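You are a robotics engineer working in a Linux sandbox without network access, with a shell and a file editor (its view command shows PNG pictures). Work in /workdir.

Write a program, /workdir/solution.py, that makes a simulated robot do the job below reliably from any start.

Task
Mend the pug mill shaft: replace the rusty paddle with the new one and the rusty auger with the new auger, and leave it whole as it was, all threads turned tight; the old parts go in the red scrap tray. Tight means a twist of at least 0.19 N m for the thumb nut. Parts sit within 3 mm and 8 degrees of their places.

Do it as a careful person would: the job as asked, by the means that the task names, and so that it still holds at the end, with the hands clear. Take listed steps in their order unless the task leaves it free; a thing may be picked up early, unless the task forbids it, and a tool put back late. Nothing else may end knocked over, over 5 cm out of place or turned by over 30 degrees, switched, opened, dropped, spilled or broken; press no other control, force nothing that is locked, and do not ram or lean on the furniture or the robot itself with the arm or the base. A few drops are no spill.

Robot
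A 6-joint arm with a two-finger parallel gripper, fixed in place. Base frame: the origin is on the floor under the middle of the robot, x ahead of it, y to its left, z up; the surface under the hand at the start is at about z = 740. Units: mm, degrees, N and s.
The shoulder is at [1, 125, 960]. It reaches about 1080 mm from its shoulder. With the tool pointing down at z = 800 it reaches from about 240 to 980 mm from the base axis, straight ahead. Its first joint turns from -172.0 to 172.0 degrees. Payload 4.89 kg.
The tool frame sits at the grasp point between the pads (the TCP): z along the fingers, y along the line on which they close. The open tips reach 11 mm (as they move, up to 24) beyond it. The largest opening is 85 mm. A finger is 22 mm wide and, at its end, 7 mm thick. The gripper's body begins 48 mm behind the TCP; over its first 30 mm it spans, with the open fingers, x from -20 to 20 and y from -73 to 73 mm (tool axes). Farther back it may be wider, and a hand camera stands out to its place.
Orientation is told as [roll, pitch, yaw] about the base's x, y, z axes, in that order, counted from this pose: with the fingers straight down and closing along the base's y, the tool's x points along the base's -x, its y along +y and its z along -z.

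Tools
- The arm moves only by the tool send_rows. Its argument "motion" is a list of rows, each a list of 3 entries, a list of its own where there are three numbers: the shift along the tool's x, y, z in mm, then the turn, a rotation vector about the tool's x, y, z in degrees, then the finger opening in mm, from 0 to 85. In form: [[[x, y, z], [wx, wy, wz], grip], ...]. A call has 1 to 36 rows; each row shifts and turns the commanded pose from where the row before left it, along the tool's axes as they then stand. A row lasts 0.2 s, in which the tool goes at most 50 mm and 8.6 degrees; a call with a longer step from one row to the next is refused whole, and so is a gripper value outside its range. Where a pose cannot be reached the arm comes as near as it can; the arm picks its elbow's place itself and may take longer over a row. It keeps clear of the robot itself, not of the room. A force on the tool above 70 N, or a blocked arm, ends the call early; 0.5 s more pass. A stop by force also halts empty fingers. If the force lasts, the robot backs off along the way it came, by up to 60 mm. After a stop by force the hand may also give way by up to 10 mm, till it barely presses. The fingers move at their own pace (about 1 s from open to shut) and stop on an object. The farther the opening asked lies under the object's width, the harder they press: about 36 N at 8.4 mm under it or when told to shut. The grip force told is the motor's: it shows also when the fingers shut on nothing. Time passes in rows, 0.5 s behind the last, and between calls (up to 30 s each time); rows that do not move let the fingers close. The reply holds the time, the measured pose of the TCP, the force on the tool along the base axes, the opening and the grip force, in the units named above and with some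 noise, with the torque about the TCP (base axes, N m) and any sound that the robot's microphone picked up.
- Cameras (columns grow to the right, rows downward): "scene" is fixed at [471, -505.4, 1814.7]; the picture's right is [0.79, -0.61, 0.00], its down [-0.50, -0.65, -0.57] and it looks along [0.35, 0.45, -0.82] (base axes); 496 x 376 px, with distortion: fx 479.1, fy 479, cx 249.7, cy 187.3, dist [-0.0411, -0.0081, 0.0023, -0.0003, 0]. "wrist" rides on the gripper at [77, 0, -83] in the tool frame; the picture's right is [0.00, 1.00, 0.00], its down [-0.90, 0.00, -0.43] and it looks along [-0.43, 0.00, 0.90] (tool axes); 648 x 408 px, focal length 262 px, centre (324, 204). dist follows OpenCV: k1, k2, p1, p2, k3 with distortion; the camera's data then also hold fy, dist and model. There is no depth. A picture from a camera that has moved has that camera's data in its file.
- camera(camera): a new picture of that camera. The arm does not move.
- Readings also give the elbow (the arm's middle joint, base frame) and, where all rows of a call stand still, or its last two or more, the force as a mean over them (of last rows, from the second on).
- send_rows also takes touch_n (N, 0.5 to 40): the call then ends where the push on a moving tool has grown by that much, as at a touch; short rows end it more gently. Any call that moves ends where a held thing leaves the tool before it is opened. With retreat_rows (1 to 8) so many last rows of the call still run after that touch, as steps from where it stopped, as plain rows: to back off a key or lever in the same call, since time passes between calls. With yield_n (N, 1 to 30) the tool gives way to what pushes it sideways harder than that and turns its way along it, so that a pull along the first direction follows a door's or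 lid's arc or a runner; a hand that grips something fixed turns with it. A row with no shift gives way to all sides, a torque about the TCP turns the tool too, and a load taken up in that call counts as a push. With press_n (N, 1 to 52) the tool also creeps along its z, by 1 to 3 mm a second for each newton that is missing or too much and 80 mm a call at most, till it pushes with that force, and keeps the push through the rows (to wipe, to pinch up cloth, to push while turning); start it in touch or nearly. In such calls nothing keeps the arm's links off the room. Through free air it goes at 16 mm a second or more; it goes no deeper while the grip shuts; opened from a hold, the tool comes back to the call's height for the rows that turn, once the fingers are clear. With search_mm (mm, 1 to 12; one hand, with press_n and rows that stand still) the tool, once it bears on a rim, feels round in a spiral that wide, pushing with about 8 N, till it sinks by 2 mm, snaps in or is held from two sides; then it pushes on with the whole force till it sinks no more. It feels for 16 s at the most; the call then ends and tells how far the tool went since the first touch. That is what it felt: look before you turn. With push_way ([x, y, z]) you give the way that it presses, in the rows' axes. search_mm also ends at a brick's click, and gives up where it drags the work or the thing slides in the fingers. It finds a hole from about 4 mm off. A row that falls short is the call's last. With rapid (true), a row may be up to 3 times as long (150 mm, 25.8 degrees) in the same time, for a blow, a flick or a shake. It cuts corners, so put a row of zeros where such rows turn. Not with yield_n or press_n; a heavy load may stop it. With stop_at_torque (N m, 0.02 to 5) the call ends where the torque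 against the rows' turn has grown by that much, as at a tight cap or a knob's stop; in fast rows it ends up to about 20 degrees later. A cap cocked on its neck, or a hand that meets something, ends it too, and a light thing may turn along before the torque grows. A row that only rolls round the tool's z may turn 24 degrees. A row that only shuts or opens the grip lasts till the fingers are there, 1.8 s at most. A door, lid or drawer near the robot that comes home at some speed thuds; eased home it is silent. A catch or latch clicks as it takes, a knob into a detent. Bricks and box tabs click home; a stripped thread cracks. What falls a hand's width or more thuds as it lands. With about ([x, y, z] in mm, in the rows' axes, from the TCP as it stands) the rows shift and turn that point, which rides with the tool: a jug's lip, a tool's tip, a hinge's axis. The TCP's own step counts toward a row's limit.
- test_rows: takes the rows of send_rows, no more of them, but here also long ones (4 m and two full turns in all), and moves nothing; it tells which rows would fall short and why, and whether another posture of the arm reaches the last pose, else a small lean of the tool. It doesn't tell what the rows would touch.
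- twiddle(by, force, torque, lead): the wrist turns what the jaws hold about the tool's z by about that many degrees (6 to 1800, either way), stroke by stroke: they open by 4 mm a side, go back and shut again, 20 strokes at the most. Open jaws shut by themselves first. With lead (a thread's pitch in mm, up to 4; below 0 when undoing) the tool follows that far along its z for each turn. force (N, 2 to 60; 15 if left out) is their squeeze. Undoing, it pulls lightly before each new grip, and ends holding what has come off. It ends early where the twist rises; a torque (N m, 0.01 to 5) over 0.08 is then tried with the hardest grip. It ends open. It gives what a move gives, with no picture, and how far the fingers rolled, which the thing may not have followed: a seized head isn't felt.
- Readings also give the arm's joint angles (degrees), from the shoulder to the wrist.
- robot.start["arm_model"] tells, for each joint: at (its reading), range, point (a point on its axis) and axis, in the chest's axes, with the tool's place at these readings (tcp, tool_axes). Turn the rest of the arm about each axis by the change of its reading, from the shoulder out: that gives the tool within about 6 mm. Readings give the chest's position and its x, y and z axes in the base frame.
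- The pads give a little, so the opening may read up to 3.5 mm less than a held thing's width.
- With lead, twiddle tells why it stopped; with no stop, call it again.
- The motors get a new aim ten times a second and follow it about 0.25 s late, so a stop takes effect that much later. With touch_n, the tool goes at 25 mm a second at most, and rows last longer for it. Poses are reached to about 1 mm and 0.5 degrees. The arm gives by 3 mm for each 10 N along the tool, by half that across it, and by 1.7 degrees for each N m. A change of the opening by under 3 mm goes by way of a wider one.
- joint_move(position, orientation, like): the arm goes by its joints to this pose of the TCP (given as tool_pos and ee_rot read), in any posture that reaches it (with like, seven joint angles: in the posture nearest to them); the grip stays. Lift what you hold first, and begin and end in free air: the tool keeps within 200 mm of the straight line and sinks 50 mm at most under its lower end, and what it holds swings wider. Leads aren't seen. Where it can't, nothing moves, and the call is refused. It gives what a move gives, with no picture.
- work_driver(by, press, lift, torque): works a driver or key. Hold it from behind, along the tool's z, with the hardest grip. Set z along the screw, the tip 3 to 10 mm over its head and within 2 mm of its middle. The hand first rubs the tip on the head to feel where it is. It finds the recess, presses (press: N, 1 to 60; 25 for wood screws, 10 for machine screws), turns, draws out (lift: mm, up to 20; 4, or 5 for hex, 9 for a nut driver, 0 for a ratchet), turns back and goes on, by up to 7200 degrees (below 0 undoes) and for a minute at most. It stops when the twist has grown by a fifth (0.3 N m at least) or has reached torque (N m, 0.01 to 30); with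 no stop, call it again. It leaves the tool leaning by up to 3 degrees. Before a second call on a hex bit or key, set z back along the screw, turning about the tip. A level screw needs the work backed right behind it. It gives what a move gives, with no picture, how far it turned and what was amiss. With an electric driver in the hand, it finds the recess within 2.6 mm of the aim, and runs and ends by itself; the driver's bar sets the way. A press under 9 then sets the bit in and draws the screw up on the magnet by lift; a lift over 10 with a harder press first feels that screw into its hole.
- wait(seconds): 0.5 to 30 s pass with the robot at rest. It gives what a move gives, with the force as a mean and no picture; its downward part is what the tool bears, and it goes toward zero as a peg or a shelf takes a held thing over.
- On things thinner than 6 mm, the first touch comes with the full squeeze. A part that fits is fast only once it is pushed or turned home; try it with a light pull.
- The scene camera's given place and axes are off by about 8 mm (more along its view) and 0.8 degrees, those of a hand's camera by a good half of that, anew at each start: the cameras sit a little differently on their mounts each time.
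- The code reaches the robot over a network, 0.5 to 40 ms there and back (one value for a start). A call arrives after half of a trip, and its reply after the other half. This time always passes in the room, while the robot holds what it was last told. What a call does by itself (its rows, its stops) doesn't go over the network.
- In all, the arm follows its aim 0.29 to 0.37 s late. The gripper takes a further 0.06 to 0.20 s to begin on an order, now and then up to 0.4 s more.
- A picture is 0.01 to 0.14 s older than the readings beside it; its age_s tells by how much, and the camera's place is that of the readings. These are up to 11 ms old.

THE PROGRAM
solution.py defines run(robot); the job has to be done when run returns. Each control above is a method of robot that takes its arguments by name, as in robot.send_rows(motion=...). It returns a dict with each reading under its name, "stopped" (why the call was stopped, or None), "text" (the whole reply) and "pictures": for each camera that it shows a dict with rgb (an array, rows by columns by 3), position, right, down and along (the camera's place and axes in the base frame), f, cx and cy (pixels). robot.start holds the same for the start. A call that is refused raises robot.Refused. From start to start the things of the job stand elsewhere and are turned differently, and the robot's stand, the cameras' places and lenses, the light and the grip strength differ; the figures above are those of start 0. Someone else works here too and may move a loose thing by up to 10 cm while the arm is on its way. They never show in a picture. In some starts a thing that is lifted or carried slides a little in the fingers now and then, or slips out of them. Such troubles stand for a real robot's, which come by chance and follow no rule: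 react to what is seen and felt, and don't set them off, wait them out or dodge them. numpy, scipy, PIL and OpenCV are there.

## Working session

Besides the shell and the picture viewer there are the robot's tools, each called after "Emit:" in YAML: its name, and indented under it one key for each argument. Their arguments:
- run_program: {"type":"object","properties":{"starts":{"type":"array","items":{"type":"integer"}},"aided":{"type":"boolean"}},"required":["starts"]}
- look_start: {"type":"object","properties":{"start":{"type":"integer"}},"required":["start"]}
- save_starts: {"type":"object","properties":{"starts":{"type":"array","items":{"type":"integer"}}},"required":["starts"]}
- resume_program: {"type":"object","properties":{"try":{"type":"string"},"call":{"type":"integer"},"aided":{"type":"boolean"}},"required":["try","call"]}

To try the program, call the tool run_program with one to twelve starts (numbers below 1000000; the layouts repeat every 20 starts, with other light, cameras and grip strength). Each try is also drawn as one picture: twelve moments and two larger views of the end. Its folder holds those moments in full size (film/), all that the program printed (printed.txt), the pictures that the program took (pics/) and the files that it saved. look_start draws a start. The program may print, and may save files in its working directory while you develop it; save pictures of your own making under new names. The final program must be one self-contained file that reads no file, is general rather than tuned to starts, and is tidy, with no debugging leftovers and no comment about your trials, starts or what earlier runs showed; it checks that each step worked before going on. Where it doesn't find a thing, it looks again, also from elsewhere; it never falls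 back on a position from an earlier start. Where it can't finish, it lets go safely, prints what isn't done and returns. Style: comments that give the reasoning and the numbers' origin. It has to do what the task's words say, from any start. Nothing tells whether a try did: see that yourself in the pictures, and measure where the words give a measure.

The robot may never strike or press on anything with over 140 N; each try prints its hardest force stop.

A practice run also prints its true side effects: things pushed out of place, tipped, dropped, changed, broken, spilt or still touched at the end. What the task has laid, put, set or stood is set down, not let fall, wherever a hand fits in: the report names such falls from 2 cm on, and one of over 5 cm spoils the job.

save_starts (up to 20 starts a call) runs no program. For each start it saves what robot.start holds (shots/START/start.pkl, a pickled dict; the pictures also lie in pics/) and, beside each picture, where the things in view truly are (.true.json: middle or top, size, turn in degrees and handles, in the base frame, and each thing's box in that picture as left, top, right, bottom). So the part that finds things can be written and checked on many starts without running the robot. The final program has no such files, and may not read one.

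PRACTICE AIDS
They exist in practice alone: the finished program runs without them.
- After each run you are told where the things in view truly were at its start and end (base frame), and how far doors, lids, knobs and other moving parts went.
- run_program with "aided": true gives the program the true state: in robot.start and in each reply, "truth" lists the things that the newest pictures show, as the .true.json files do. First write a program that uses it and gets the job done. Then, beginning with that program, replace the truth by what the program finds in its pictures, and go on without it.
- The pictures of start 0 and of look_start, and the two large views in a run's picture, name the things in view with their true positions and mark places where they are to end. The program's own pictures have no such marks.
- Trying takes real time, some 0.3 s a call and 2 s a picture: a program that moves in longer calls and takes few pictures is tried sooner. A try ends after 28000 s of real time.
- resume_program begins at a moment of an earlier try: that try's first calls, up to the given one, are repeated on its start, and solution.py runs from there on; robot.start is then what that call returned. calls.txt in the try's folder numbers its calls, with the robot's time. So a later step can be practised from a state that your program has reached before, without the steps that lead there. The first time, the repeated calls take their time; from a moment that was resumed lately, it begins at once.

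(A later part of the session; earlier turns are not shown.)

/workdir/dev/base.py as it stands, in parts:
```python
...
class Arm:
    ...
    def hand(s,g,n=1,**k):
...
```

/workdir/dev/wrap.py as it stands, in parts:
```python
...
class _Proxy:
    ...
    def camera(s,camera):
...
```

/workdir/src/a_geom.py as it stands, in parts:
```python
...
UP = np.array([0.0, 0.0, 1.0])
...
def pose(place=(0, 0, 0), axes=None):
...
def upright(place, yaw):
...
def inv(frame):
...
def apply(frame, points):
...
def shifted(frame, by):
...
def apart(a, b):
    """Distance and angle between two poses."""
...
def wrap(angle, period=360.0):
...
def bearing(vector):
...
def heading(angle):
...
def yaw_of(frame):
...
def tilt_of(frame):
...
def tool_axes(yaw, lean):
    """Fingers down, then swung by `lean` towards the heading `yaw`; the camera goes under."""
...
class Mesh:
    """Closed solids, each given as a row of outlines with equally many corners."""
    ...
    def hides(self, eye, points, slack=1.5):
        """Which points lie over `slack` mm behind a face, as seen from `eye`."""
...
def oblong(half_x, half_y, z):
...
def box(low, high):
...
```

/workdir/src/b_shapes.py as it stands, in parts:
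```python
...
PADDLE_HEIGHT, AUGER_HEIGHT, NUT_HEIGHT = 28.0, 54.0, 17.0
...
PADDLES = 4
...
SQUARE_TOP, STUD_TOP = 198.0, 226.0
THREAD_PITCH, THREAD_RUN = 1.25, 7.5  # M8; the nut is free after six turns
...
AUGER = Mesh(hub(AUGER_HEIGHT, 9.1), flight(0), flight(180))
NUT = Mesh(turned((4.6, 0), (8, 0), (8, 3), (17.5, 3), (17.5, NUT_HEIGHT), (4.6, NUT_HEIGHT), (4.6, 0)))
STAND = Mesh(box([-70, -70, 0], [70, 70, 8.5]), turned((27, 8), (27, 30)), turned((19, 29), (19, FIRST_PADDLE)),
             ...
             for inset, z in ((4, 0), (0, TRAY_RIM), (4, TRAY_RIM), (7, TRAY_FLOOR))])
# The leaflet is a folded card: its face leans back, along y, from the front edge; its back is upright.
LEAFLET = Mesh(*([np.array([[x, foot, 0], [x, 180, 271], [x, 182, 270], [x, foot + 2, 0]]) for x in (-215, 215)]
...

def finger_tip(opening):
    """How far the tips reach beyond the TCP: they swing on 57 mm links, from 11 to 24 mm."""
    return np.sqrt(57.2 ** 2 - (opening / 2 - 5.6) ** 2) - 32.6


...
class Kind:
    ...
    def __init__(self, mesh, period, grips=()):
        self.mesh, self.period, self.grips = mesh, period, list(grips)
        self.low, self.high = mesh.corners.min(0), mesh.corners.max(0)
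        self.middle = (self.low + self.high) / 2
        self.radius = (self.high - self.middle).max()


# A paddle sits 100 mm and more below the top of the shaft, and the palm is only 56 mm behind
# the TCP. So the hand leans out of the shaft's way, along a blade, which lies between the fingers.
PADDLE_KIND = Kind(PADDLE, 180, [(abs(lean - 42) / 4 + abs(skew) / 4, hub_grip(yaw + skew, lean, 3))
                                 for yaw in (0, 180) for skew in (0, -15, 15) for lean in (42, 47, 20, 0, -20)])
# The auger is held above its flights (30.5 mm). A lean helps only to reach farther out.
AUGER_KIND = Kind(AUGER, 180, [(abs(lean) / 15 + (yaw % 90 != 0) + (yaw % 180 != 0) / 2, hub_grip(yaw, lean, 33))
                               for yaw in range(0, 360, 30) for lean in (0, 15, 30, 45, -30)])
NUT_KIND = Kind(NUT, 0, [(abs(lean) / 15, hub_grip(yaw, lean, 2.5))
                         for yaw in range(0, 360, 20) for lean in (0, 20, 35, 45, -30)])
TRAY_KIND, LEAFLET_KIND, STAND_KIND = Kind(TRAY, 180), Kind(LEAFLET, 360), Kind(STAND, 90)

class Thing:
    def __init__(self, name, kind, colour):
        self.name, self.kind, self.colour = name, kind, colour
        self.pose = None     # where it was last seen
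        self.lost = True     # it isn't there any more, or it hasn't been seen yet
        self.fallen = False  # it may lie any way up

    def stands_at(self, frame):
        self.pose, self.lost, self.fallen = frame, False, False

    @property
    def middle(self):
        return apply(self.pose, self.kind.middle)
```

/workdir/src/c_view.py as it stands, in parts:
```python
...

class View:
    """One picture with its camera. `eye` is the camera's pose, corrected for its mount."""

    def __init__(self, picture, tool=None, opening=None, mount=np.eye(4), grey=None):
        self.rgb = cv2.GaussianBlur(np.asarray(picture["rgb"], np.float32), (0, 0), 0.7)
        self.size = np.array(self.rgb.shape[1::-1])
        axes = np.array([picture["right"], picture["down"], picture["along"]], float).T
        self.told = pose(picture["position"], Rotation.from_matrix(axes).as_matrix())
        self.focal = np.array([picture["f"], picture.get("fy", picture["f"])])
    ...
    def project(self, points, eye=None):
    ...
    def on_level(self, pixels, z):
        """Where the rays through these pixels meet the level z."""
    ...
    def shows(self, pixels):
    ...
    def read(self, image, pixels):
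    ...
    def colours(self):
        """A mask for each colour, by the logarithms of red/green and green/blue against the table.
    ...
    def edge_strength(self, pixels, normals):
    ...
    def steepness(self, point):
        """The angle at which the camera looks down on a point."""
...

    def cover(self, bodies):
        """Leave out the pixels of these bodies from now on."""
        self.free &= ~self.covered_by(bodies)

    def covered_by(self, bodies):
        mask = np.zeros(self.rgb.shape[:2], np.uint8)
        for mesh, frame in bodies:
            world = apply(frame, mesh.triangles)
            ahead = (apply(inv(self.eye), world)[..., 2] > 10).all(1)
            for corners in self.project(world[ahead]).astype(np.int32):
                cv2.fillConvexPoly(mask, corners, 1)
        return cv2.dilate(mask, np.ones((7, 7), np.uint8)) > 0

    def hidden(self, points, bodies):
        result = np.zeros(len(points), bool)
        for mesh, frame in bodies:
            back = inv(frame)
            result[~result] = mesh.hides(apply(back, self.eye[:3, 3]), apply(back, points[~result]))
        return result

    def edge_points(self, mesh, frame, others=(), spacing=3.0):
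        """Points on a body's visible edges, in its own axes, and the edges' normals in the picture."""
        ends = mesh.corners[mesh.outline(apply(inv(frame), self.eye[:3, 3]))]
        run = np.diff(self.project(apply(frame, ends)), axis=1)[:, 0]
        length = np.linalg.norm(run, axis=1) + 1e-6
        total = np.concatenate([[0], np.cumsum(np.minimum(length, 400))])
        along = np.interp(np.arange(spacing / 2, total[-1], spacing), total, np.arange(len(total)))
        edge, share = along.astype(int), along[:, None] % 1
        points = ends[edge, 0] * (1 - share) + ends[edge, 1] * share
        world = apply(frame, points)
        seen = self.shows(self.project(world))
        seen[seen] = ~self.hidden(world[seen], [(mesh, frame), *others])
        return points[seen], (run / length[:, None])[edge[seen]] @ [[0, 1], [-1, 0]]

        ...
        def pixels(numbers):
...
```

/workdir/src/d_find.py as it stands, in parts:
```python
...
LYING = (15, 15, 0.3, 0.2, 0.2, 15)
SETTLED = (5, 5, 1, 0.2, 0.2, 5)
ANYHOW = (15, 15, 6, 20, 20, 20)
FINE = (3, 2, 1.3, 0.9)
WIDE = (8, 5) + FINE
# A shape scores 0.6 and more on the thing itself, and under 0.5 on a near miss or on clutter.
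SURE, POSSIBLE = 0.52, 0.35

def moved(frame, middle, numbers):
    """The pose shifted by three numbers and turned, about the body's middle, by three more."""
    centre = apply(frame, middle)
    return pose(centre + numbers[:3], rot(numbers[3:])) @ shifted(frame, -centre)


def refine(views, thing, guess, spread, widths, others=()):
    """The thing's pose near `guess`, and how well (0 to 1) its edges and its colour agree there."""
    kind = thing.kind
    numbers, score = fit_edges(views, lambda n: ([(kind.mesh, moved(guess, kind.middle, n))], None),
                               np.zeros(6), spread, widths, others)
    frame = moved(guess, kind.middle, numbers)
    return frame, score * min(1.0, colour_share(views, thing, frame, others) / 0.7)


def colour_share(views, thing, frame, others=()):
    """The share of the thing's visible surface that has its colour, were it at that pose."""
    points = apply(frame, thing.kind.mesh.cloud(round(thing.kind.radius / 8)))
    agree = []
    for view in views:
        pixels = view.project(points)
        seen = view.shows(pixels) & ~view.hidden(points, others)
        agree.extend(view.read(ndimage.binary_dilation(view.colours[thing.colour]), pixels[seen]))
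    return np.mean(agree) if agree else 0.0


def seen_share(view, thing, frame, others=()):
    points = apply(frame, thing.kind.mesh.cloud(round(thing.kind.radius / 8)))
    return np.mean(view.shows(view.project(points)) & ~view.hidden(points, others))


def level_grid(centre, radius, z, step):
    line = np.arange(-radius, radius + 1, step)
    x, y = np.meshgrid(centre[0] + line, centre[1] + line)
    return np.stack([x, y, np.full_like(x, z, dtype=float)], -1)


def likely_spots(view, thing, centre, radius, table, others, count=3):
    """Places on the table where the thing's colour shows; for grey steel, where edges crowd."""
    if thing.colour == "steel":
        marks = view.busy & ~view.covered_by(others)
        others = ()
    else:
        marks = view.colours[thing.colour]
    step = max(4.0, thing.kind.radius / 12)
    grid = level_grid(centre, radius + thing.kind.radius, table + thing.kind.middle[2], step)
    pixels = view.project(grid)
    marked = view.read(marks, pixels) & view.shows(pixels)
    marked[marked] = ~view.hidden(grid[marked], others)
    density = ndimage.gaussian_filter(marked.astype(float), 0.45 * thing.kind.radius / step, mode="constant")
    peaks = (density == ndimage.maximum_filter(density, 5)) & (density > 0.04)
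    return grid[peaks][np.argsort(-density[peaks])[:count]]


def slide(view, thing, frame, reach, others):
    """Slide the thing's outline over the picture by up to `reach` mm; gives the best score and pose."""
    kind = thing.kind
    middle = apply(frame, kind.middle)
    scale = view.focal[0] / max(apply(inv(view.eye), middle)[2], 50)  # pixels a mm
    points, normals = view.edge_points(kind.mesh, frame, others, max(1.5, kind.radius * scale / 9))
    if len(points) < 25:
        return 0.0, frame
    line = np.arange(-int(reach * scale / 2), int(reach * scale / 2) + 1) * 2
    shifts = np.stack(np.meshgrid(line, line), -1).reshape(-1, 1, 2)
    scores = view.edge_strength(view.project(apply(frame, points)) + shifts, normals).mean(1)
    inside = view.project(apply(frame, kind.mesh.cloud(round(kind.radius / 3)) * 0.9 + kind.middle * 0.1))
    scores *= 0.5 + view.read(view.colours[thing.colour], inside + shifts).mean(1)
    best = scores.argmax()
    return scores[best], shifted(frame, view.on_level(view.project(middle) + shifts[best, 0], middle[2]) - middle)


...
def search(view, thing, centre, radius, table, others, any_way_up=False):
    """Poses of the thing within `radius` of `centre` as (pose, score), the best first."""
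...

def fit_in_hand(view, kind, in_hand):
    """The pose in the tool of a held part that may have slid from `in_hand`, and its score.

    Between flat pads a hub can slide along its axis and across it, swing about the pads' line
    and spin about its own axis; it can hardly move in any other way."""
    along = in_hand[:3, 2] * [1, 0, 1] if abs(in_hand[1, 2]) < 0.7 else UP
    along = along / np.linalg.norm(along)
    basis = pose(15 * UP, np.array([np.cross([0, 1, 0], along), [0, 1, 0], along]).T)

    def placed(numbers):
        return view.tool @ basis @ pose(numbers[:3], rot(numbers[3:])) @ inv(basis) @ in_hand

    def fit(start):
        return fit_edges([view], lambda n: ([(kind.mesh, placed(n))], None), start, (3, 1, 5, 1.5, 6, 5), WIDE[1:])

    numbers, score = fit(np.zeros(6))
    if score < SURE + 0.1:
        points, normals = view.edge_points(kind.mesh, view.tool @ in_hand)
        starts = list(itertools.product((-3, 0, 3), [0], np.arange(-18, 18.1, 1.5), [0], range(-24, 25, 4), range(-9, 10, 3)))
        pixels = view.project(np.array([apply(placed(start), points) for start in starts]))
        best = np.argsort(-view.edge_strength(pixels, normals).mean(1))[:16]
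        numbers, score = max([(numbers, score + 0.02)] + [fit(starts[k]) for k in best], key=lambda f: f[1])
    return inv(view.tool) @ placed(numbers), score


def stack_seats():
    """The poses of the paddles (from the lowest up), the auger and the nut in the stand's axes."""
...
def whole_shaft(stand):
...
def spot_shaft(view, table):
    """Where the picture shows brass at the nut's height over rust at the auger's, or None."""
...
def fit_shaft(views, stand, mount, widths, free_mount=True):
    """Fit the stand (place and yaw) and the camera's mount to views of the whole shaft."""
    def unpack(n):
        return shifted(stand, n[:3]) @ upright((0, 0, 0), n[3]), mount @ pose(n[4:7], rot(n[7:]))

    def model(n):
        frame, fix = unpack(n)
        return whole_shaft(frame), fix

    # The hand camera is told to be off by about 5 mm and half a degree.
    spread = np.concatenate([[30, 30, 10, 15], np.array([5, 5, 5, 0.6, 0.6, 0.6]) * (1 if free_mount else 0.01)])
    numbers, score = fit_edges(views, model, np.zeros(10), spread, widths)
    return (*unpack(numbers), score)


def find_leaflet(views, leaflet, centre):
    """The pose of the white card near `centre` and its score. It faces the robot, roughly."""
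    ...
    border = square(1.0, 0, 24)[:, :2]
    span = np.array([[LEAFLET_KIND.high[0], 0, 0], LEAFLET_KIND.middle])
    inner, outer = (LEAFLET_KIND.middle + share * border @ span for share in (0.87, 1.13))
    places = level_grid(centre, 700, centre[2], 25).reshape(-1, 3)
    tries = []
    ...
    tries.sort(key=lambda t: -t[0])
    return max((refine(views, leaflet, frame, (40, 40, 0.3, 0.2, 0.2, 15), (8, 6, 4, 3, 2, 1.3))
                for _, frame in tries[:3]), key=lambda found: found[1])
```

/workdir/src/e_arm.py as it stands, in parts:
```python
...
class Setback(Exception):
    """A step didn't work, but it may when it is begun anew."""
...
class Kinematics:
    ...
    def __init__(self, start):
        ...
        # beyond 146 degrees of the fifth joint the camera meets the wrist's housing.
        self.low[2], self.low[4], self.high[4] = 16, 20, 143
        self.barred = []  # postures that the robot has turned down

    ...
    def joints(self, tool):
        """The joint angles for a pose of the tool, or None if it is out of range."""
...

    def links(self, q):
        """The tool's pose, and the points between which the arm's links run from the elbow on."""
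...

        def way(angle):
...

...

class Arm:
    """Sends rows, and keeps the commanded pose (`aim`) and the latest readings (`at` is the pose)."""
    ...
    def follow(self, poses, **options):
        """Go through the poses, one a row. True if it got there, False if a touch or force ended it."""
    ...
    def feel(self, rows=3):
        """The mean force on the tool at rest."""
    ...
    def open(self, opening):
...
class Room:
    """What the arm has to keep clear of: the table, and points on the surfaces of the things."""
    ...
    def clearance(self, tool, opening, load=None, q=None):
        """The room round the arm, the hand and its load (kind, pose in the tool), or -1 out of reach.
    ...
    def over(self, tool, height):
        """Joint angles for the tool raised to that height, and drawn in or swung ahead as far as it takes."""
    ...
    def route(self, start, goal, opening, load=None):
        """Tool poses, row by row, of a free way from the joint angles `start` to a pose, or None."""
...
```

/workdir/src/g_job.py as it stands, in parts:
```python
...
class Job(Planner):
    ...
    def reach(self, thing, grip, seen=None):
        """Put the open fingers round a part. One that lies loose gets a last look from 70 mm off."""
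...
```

```bash
cd /workdir; python - <<'EOF'
p='src/b_shapes.py'; s=open(p).read()
a=s.index('# The leaflet is a folded card'); b=s.index('def finger_tip')
s=s[:a]+'''# The leaflet is a folded card: an A3 face that leans back, along y, by 30 degrees, over a flat foot.
LEAFLET_TOP = np.array([0.0, 149.0, 260.0])
LEAFLET = Mesh([oblong(212, 1, 0), oblong(212, 1, 0) + LEAFLET_TOP], box([-212, 2, 0], [212, 193, 1.5]))


'''+s[b:]
s=s.replace("(17.5, 3), (17.5, NUT_HEIGHT)","(17.55, 3), (17.55, NUT_HEIGHT)")
a=s.index('class Thing:')
s=s[:a]+'''class Thing:
    def __init__(self, name, kind, colour):
        self.name, self.kind, self.colour = name, kind, colour
        self.pose = None     # where it was last seen, or is thought to have got to
        self.lost = True     # it has to be looked for
        self.fallen = False  # it may lie any way up
        self.seen = None     # the last close picture of it

    def stands_at(self, frame):
        self.pose, self.lost, self.fallen = frame, False, tilt_of(frame) > 8

    @property
    def middle(self):
        return apply(self.pose, self.kind.middle)
'''
s=s.replace('''        self.radius = (self.high - self.middle).max()
''','''        self.radius = (self.high - self.middle).max()

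    def sits_at(self, frame, seat):
        """Whether a pose is within 2.5 mm and 7 degrees of a place; the task allows 3 and 8."""
        turn = wrap(yaw_of(frame) - yaw_of(seat), self.period) if self.period else 0.0
        return apart(frame, seat)[0] < 2.5 and np.hypot(turn, tilt_of(frame)) < 7
''')
open(p,'w').write(s)

p='src/d_find.py'; s=open(p).read()
s=s.replace('''    span = np.array([[LEAFLET_KIND.high[0], 0, 0], LEAFLET_KIND.middle])
    inner, outer = (LEAFLET_KIND.middle + share * border @ span for share in (0.87, 1.13))
''','''    span = np.array([[LEAFLET_KIND.high[0], 0, 0], LEAFLET_TOP / 2])
    inner, outer = (LEAFLET_TOP / 2 + share * border @ span for share in (0.87, 1.13))
''')
s=s.replace('''    return max((refine(views, leaflet, frame, (40, 40, 0.3, 0.2, 0.2, 15), (8, 6, 4, 3, 2, 1.3))
                for _, frame in tries[:3]), key=lambda found: found[1])
''','''    return best(refine(views, leaflet, frame, (40, 40, 0.3, 0.2, 0.2, 15), (8, 6, 4, 3, 2, 1.3))
                for _, frame in tries[:3])
''')
s=s.replace('''def moved(frame''','''def best(fits):
    """The pair with the highest score."""
    return max(fits, key=lambda fit: fit[1])


def moved(frame''')
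s=s.replace('''def refine(views''','''def flipped(kind, frame):
    return moved(frame, kind.middle, np.r_[0, 0, 0, 180 * frame[:3, 0]])


def refine(views''')
s=s.replace('''        best = np.argsort(-view.edge_strength(pixels, normals).mean(1))[:16]
        numbers, score = max([(numbers, score + 0.02)] + [fit(starts[k]) for k in best], key=lambda f: f[1])
''','''        likely = np.argsort(-view.edge_strength(pixels, normals).mean(1))[:16]
        numbers, score = best([(numbers, score + 0.02)] + [fit(starts[k]) for k in likely])
''')
s=s.replace('''    best = scores.argmax()
    return scores[best], shifted(frame, view.on_level(view.project(middle) + shifts[best, 0], middle[2]) - middle)
''','''    found = view.on_level(view.project(middle) + shifts[scores.argmax(), 0], middle[2])
    return scores.max(), shifted(frame, found - middle)
''')
s=s.replace('''SETTLED = (5, 5, 1, 0.2, 0.2, 5)
''','''SETTLED = (5, 5, 1, 0.2, 0.2, 5)
THREADED = (0.5, 0.5, 5, 1, 1, 4)
HANGING = (4, 4, 6, 12, 12, 12)
''')
s=s.replace('''def fit_in_hand(''','''def search_shaft(views, thing, seat, table, others):
    """The pose and score of a part somewhere on the shaft: on the square, or askew on the stud."""
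    def glance(frame):
        total = colour_share(views, thing, frame)
        for view in views:
            points, normals = view.edge_points(thing.kind.mesh, frame, spacing=5)
            total += view.edge_strength(view.project(apply(frame, points)), normals).sum() / (len(points) + 1)
        return total

    guesses = [seat @ upright(UP * (table + foot - seat[2, 3]), yaw)
               for foot in np.arange(seat[2, 3] - table, STUD_TOP + 3, 3)
               for yaw in range(0, max(thing.kind.period, 1), 90 if foot < SQUARE_TOP - 6 else 10)]
    guesses.sort(key=glance)
    return best(refine(views, thing, guess, HANGING, widths, others)
                for guess in [seat] + guesses[-12:] for widths in (FINE, WIDE))


def fit_in_hand(''')
open(p,'w').write(s)

p='src/e_arm.py'; s=open(p).read()
s=s.replace("self.low[2], self.low[4], self.high[4] = 16, 20, 143","self.low[2], self.low[4], self.high[4] = 13, 20, 143")
s=s.replace('''    def links(self, q):''','''    def behind(self, tool):
        """The pose from which the hand comes along its z: 70 mm back, or less at the end of its reach."""
        poses = [tool @ pose(-UP * back) for back in (70, 55, 40)]
        return next((frame for frame in poses if self.joints(frame) is not None), poses[-1])

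    def links(self, q):''')
open(p,'w').write(s)
EOF
cat > src/f_bench.py <<'EOF'


# ---------------------------------------------------------------------------------------------
# Looking about
# ---------------------------------------------------------------------------------------------

CAMERA, GAZE = np.array([77.0, 0.0, -83.0]), np.array([-0.43, 0.0, 0.90])  # in tool axes, from the task


class Bench:
    """What is known of the things, and the looking that keeps it up to date."""

    def __init__(self, robot):
        self.robot, self.arm = robot, Arm(robot)
        self.table = 740.0      # as the task tells it; the survey measures it
        self.mount = np.eye(4)  # how the hand's camera is off its told pose
        self.grey = None        # the table's colour in that camera
        self.plans = []         # pictures from above, to tell where there is table
        self.stand = Thing("shaft", STAND_KIND, "steel")
        self.leaflet = Thing("leaflet", LEAFLET_KIND, "white")
        self.tray = Thing("scrap tray", TRAY_KIND, "red")
        self.nut = Thing("thumb nut", NUT_KIND, "brass")
        self.new_paddle = Thing("new paddle", PADDLE_KIND, "steel")
        self.old_paddle = Thing("rusty paddle", PADDLE_KIND, "rust")
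        self.new_auger = Thing("new auger", AUGER_KIND, "blue")
        self.old_auger = Thing("rusty auger", AUGER_KIND, "rust")
        self.good_paddles = [Thing("good paddle", PADDLE_KIND, "steel") for _ in range(PADDLES - 1)]
        self.movable = [self.tray, self.new_auger, self.old_auger, self.nut, self.old_paddle,
                        *self.good_paddles, self.new_paddle]
        self.stack = []                        # the parts on the shaft, from the lowest up
        self.held = None                       # the part in the fingers
        self.in_hand = self.as_gripped = None  # its pose in the tool: as last seen, and at first

    def bodies(self, *but, guessed=False):
        return [(thing.kind.mesh, thing.pose) for thing in [self.stand, self.leaflet, *self.movable]
                if thing.pose is not None and (guessed or not thing.lost) and thing not in (self.held, *but)]

    def room(self, *but):
        return Room(self.arm.kinematics, self.table, self.bodies(*but, guessed=True))

    def loose(self):
        return [thing for thing in self.movable if thing not in (self.held, *self.stack)]

    def on_shaft(self, height):
        return self.stand.pose[:3, 3] + UP * height

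    def off_shaft(self, point):
        return np.hypot(*(point - self.on_shaft(0))[:2])

    def seat(self, level):
        return self.stand.pose @ stack_seats()[level]

    def way_to(self, goal):
        arm = self.arm
        start = arm.kinematics.joints(arm.aim)
        load = None if self.held is None else (self.held.kind, self.in_hand)
        return self.room().route(arm.q if start is None else start, goal, arm.opening, load)

    def travel(self, goal):
        rows = self.way_to(goal)
        if rows is None:
            raise Setback("there is no free way for the arm")
        if not self.arm.follow(rows):
            raise Setback("the arm met something on its way")

    def picture(self):
        """A picture from the hand. A held part may have slid, so its pose is measured in it."""
        arm = self.arm
        arm.feel(1)  # a picture is up to 0.14 s older than its pose, so let the arm come to rest
        picture = self.robot.camera(camera="wrist")["pictures"]["wrist"]
        view = View(picture, arm.at, arm.opening, self.mount, self.grey)
        if self.held is not None:
            kind = self.held.kind
            in_hand, score = best(fit_in_hand(view, kind, guess) for guess in (self.as_gripped, self.in_hand))
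            if score > POSSIBLE:
                self.in_hand = in_hand
            view.free &= ~view.covered_by([(kind.mesh, view.tool @ self.in_hand)])
        return view

    def look_at(self, target, distance, lean=-10, turn=0, unlike=None, but=()):
        """A picture of a point from as near to this lean, and this turn from the outward heading, as
        the arm can get. With `unlike`, from a direction that differs from that view's by 35 degrees."""
        room, bodies = self.room(), self.bodies(*but)

        def viewpoints():
            for yaw, tilt, farther in sorted(
                    itertools.product(range(-165, 181, 15), range(-40, 51, 10), (1.0, 1.4, 2.0)),
                    key=lambda way: abs(wrap(way[0] - turn)) / 3 + abs(way[1] - lean) + 100 * way[2]):
                axes = tool_axes(bearing(target) + yaw, tilt)
                eye = target - axes @ GAZE * distance * farther
                tool = pose(eye - axes @ CAMERA, axes)
                new = unlike is None or unlike.eye[:3, 2] @ axes @ GAZE < np.cos(np.radians(35))
                if new and room.clearance(tool, self.arm.opening) > 30 and not hidden(eye, [target], bodies)[0]:
                    yield tool

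        for goal in itertools.islice(viewpoints(), 12):
            if self.way_to(goal) is not None:
                self.travel(goal)
                return self.picture()
        raise Setback("there is no place to look from")

    def side_views(self, ways=((-45, 45), (45, 45))):
        """Pictures of the whole shaft, each from a (turn, lean)."""
        return [self.look_at(self.on_shaft(150), 250, lean, turn, but=[self.stand, *self.movable])
                for turn, lean in ways]

    def overview(self, place, turn=0):
        """A picture of the table round a place, from 130 mm above the tallest thing; None out of reach."""
        spot = place - 110 * heading(bearing(place) + turn)  # the camera looks ahead of the hand
        tool = pose([*spot[:2], self.table + LEAFLET_TOP[2] + 130], tool_axes(bearing(place) + turn, 0))
        q = self.room().over(tool, tool[2, 3])
        if q is None:
            return None
        self.travel(self.arm.kinematics.links(q)[0])
        return self.picture()

    def find_shaft(self):
        """Find the shaft roughly: where the start's pictures suggest it, else all round the robot."""
        start = self.robot.start["pictures"]
        hints = [spot_shaft(View(start[camera]), self.table) for camera in ("scene", "wrist")]
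        sweep = [750 * heading(angle) for angle in (0, 45, 90, -45, -90)]
        for place in [hint for hint in hints if hint is not None] + sweep:
            view = self.overview(place)
            spot = None if view is None else spot_shaft(view, self.table)
            if spot is not None and np.hypot(*(spot - place)[:2]) > 100:
                view = self.overview(spot)
                spot = None if view is None else spot_shaft(view, self.table)
            if spot is None:
                continue
            (frame, _), score = best(fit_shaft([view], upright(spot, yaw), self.mount, WIDE[1:], free_mount=False)
                                     for yaw in range(0, 180, 15))
            if score > SURE:
                self.stand.stands_at(frame)
                return view
        raise Setback("the shaft isn't to be seen")

    def stack_up(self, rusty):
        """Enter the parts of the whole shaft, with the rusty paddle at that level."""
        self.stack = [*self.good_paddles, self.old_auger, self.nut]
        self.stack.insert(rusty, self.old_paddle)
        for level, thing in enumerate(self.stack):
            thing.stands_at(self.seat(level))

    def note_leaflet(self, views):
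        frame, score = find_leaflet(views, self.leaflet, self.on_shaft(0))
        if score > 0.2:  # a doubtful card is better kept clear of as well
            self.leaflet.stands_at(frame)

    def survey(self):
        """Measure the shaft from all sides, which also tells how the camera sits, and find the rest."""
        self.arm.open(85.0)
        first = self.find_shaft()
        self.grey = first.grey
        self.stack_up(0)
        self.note_leaflet([View(self.robot.start["pictures"]["scene"]), first])
        views = [first, *self.side_views(((-120, 15), (-45, 45), (45, 45), (120, 15)))]
        (frame, mount), score = fit_shaft(views, self.stand.pose, self.mount, (10, 8, 6, 4, 3, 2, 1.5, 1, 0.8))
        if score < SURE:
            raise Setback("the pictures of the shaft don't agree")
        self.stand.pose, self.mount, self.table = frame, mount, frame[2, 3]
        whole = whole_shaft(frame)
        rust = [colour_share(views, self.old_paddle, whole[k][1], whole[:k] + whole[k + 1:])
                for k in range(1, PADDLES + 1)]
        if max(rust) < 0.5:
            raise Setback("no paddle looks rusty")
        self.stack_up(int(np.argmax(rust)))
        self.note_leaflet(views)
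        nearer = self.overview(self.on_shaft(0) - 200 * heading(bearing(self.on_shaft(0))))
        self.plans = [view for view in (first, nearer) if view is not None]
        for view in self.plans:
            self.refresh(view)
        for view in self.plans:  # there is table under the loose things, too
            view.busy &= ~view.covered_by(self.bodies(self.stand, self.leaflet, *self.stack))

    def confirm(self, view, thing):
        """The pose of an upright thing at its last place or within a push of it (100 mm), or None."""
        others = self.bodies(thing)
        guesses = [thing.pose] + [thing.pose @ upright((0, 0, 0), 90)] * (thing is self.tray)  # nearly square
        found = [refine([view], thing, guess, LYING, FINE, others) for guess in guesses]
        if found[0][1] < SURE + 0.1:
            found += search(view, thing, thing.middle, 130, thing.pose[2, 3], others)
        found = [fit for fit in found if fit[1] > SURE and seen_share(view, thing, fit[0], others) > 0.5]
        return best(found)[0] if found else None

    def refresh(self, view):
        """Follow the loose things that this picture shows: someone may have moved them."""
        for thing in self.loose():
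            others = self.bodies(thing)
            if thing.pose is None:
                for frame, score in search(view, thing, self.on_shaft(0), 450, self.table, others)[:1]:
                    if score > SURE + 0.05:
                        thing.stands_at(frame)
            elif (not thing.fallen and seen_share(view, thing, thing.pose, others) > 0.25
                  and view.steepness(thing.middle) > 25):
                frame = self.confirm(view, thing)
                if frame is not None:
                    thing.stands_at(frame)
                elif colour_share([view], thing, thing.pose, others) < 0.7:
                    thing.lost = True

    def sightings(self, thing):
        """Places where the thing may be: its last one, then what pictures from all over suggest."""
        last = self.on_shaft(0) if thing.pose is None else thing.middle
        if not thing.lost:
            yield thing.pose
        outward = bearing(self.on_shaft(0))
        stops = [(last, 0), None] + [(self.on_shaft(0) + 260 * heading(outward + angle), turn)
                                     for angle, turn in ((75, -60), (180, 0), (-75, 60))]
        tried = []
        for stop in stops:
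            if stop is None:
                view = View(self.robot.camera(camera="scene")["pictures"]["scene"])
            else:
                view = self.overview(*stop)
                if view is None:
                    continue
                self.refresh(view)
            for frame, score in search(view, thing, last, 700, self.table, self.bodies(thing), thing.fallen):
                middle = apply(frame, thing.kind.middle)
                if score > POSSIBLE and all(np.linalg.norm(middle - other) > 50 for other in tried):
                    tried.append(middle)
                    yield frame

    def inspect(self, thing):
        """The pose, any way up, from the last close picture and one more; None if the thing isn't there."""
        first, others = thing.seen, self.bodies(thing)
        found = search(first, thing, thing.middle, 80, self.table, others, any_way_up=True)[:6]
        if not found or found[0][1] < POSSIBLE:
            return None
        thing.pose = found[0][0]
        thing.seen = self.look_at(thing.middle, 190 + thing.kind.radius, 30, unlike=first, but=[thing])
        found += search(thing.seen, thing, thing.middle, 30, self.table, others, any_way_up=True)[:6]
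        frame, score = best(refine([first, thing.seen], thing, guess, ANYHOW, WIDE[1:], others)
                            for fit in found for guess in (fit[0], flipped(thing.kind, fit[0])))
        if thing.kind is PADDLE_KIND and frame[2, 2] < 0:  # a paddle is the same either way up
            frame = flipped(thing.kind, frame)
        return frame if score > SURE else None

    def seek_on_table(self, thing):
        last = thing.pose
        for guess in self.sightings(thing):
            thing.pose, thing.lost = guess, True
            thing.seen = self.look_at(thing.middle, 190 + thing.kind.radius)
            self.refresh(thing.seen)
            frame = None if thing.fallen else self.confirm(thing.seen, thing)
            if frame is None and thing is not self.tray:
                frame = self.inspect(thing)
            if frame is not None:
                thing.stands_at(frame)
                return True
            thing.pose, thing.lost = last, True
        return False

    def seek_on_shaft(self, thing):
        """Look whether a part sits or hangs on the shaft. One that has come to its place joins the stack."""
        if thing is self.tray or self.nut in self.stack:
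            return False
        views, seat = self.side_views(), self.seat(len(self.stack))
        frame, score = search_shaft(views, thing, seat, self.table, self.bodies(thing))
        if score < SURE:
            return False
        if thing is self.nut:  # it rests anywhere on its thread
            seat = shifted(seat, UP * np.clip(frame[2, 3] - seat[2, 3], 0, THREAD_RUN))
        if thing.kind.sits_at(frame, seat):
            self.stack.append(thing)
            frame = seat
        thing.stands_at(frame)
        thing.seen = views[-1]
        return True

    def locate(self, thing):
        """Find a loose thing, wherever it has got to, and measure it from close by."""
        if self.held is None:
            self.arm.open(85.0)
        ways = [self.seek_on_table, self.seek_on_shaft]
        if thing.pose is not None and self.off_shaft(thing.middle) < 30:
            ways.reverse()
            thing.lost = True
        if not any(seek(thing) for seek in ways):
            thing.lost, thing.fallen = True, thing is not self.tray
            raise Setback(f"the {thing.name} isn't to be seen")

    def sits_right(self, views, thing):
        """Whether these pictures show a part of the stack where it should be."""
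        frame, score = refine(views, thing, thing.pose, THREADED, FINE, self.bodies(thing))
        return score > POSSIBLE and thing.kind.sits_at(frame, thing.pose)
EOF
python - <<'EOF'
p='/workdir/src/c_view.py'; s=open(p).read()
a=s.index('    def cover(self'); b=s.index('    def covered_by'); s=s[:a]+s[b:]
a=s.index('    def hidden(self'); b=s.index('    def edge_points')
s=s[:a]+'''    def sees(self, points, bodies):
        """Which points are in the picture, and hidden neither by the hand nor by these bodies."""
        seen = self.shows(self.project(points))
        seen[seen] = ~hidden(self.eye[:3, 3], points[seen], bodies)
        return seen

    def clutter(self, spot, radius, bodies=()):
        """The share of a disc on the table that shows edges; None if under half of it is in view."""
        grid = level_grid(spot, radius, spot[2], radius / 12).reshape(-1, 3)
        grid = grid[np.hypot(*(grid - spot)[:, :2].T) < radius]
        seen = self.sees(grid, bodies)
        return self.read(self.busy, self.project(grid[seen])).mean() if seen.mean() > 0.5 else None

'''+s[b:]
s=s.replace('''        world = apply(frame, points)
        seen = self.shows(self.project(world))
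        seen[seen] = ~self.hidden(world[seen], [(mesh, frame), *others])
''','''        seen = self.sees(apply(frame, points), [(mesh, frame), *others])
''')
s=s.replace('''class View:''','''def hidden(eye, points, bodies):
    """Which points lie behind one of the bodies, each a (mesh, pose), as seen from `eye`."""
    points, result = np.asarray(points), np.zeros(len(points), bool)
    for mesh, frame in bodies:
        back = inv(frame)
        result[~result] = mesh.hides(apply(back, eye), apply(back, points[~result]))
    return result


def level_grid(centre, radius, z, step):
    line = np.arange(-radius, radius + 1, step)
    x, y = np.meshgrid(centre[0] + line, centre[1] + line)
    return np.stack([x, y, np.full_like(x, z, dtype=float)], -1)


class View:''')
open(p,'w').write(s)
p='/workdir/src/d_find.py'; s=open(p).read()
a=s.index('def level_grid'); b=s.index('def likely_spots'); s=s[:a]+s[b:]
s=s.replace('''        pixels = view.project(points)
        seen = view.shows(pixels) & ~view.hidden(points, others)
        agree.extend(view.read(ndimage.binary_dilation(view.colours[thing.colour]), pixels[seen]))
''','''        pixels = view.project(points[view.sees(points, others)])
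        agree.extend(view.read(ndimage.binary_dilation(view.colours[thing.colour]), pixels))
''')
s=s.replace("np.mean(view.shows(view.project(points)) & ~view.hidden(points, others))","view.sees(points, others).mean()")
s=s.replace('''    pixels = view.project(grid)
    marked = view.read(marks, pixels) & view.shows(pixels)
    marked[marked] = ~view.hidden(grid[marked], others)
''','''    marked = view.read(marks, view.project(grid))
    marked[marked] = view.sees(grid[marked], others)
''')
s=s.replace("    return (*unpack(numbers), score)","    return unpack(numbers), score")
s=s.replace('''"""Fit the stand (place and yaw) and the camera's mount to views of the whole shaft."""''','''"""Fit the stand and the camera's mount to views of the whole shaft; gives (both poses, score)."""''')
open(p,'w').write(s)
EOF
grep -n "hidden(" src/*.py; grep -n "Kind(" src/b_shapes.py
```

```text
src/c_view.py:6:def hidden(eye, points, bodies):
src/c_view.py:123:        seen[seen] = ~hidden(self.eye[:3, 3], points[seen], bodies)
src/f_bench.py:93:                if new and room.clearance(tool, self.arm.opening) > 30 and not hidden(eye, [target], bodies)[0]:
99:PADDLE_KIND = Kind(PADDLE, 180, [(abs(lean - 42) / 4 + abs(skew) / 4, hub_grip(yaw + skew, lean, 3))
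102:AUGER_KIND = Kind(AUGER, 180, [(abs(lean) / 15 + (yaw % 90 != 0) + (yaw % 180 != 0) / 2, hub_grip(yaw, lean, 33))
104:NUT_KIND = Kind(NUT, 0, [(abs(lean) / 15, hub_grip(yaw, lean, 2.5))
106:TRAY_KIND, LEAFLET_KIND, STAND_KIND = Kind(TRAY, 180), Kind(LEAFLET, 360), Kind(STAND, 90)
```

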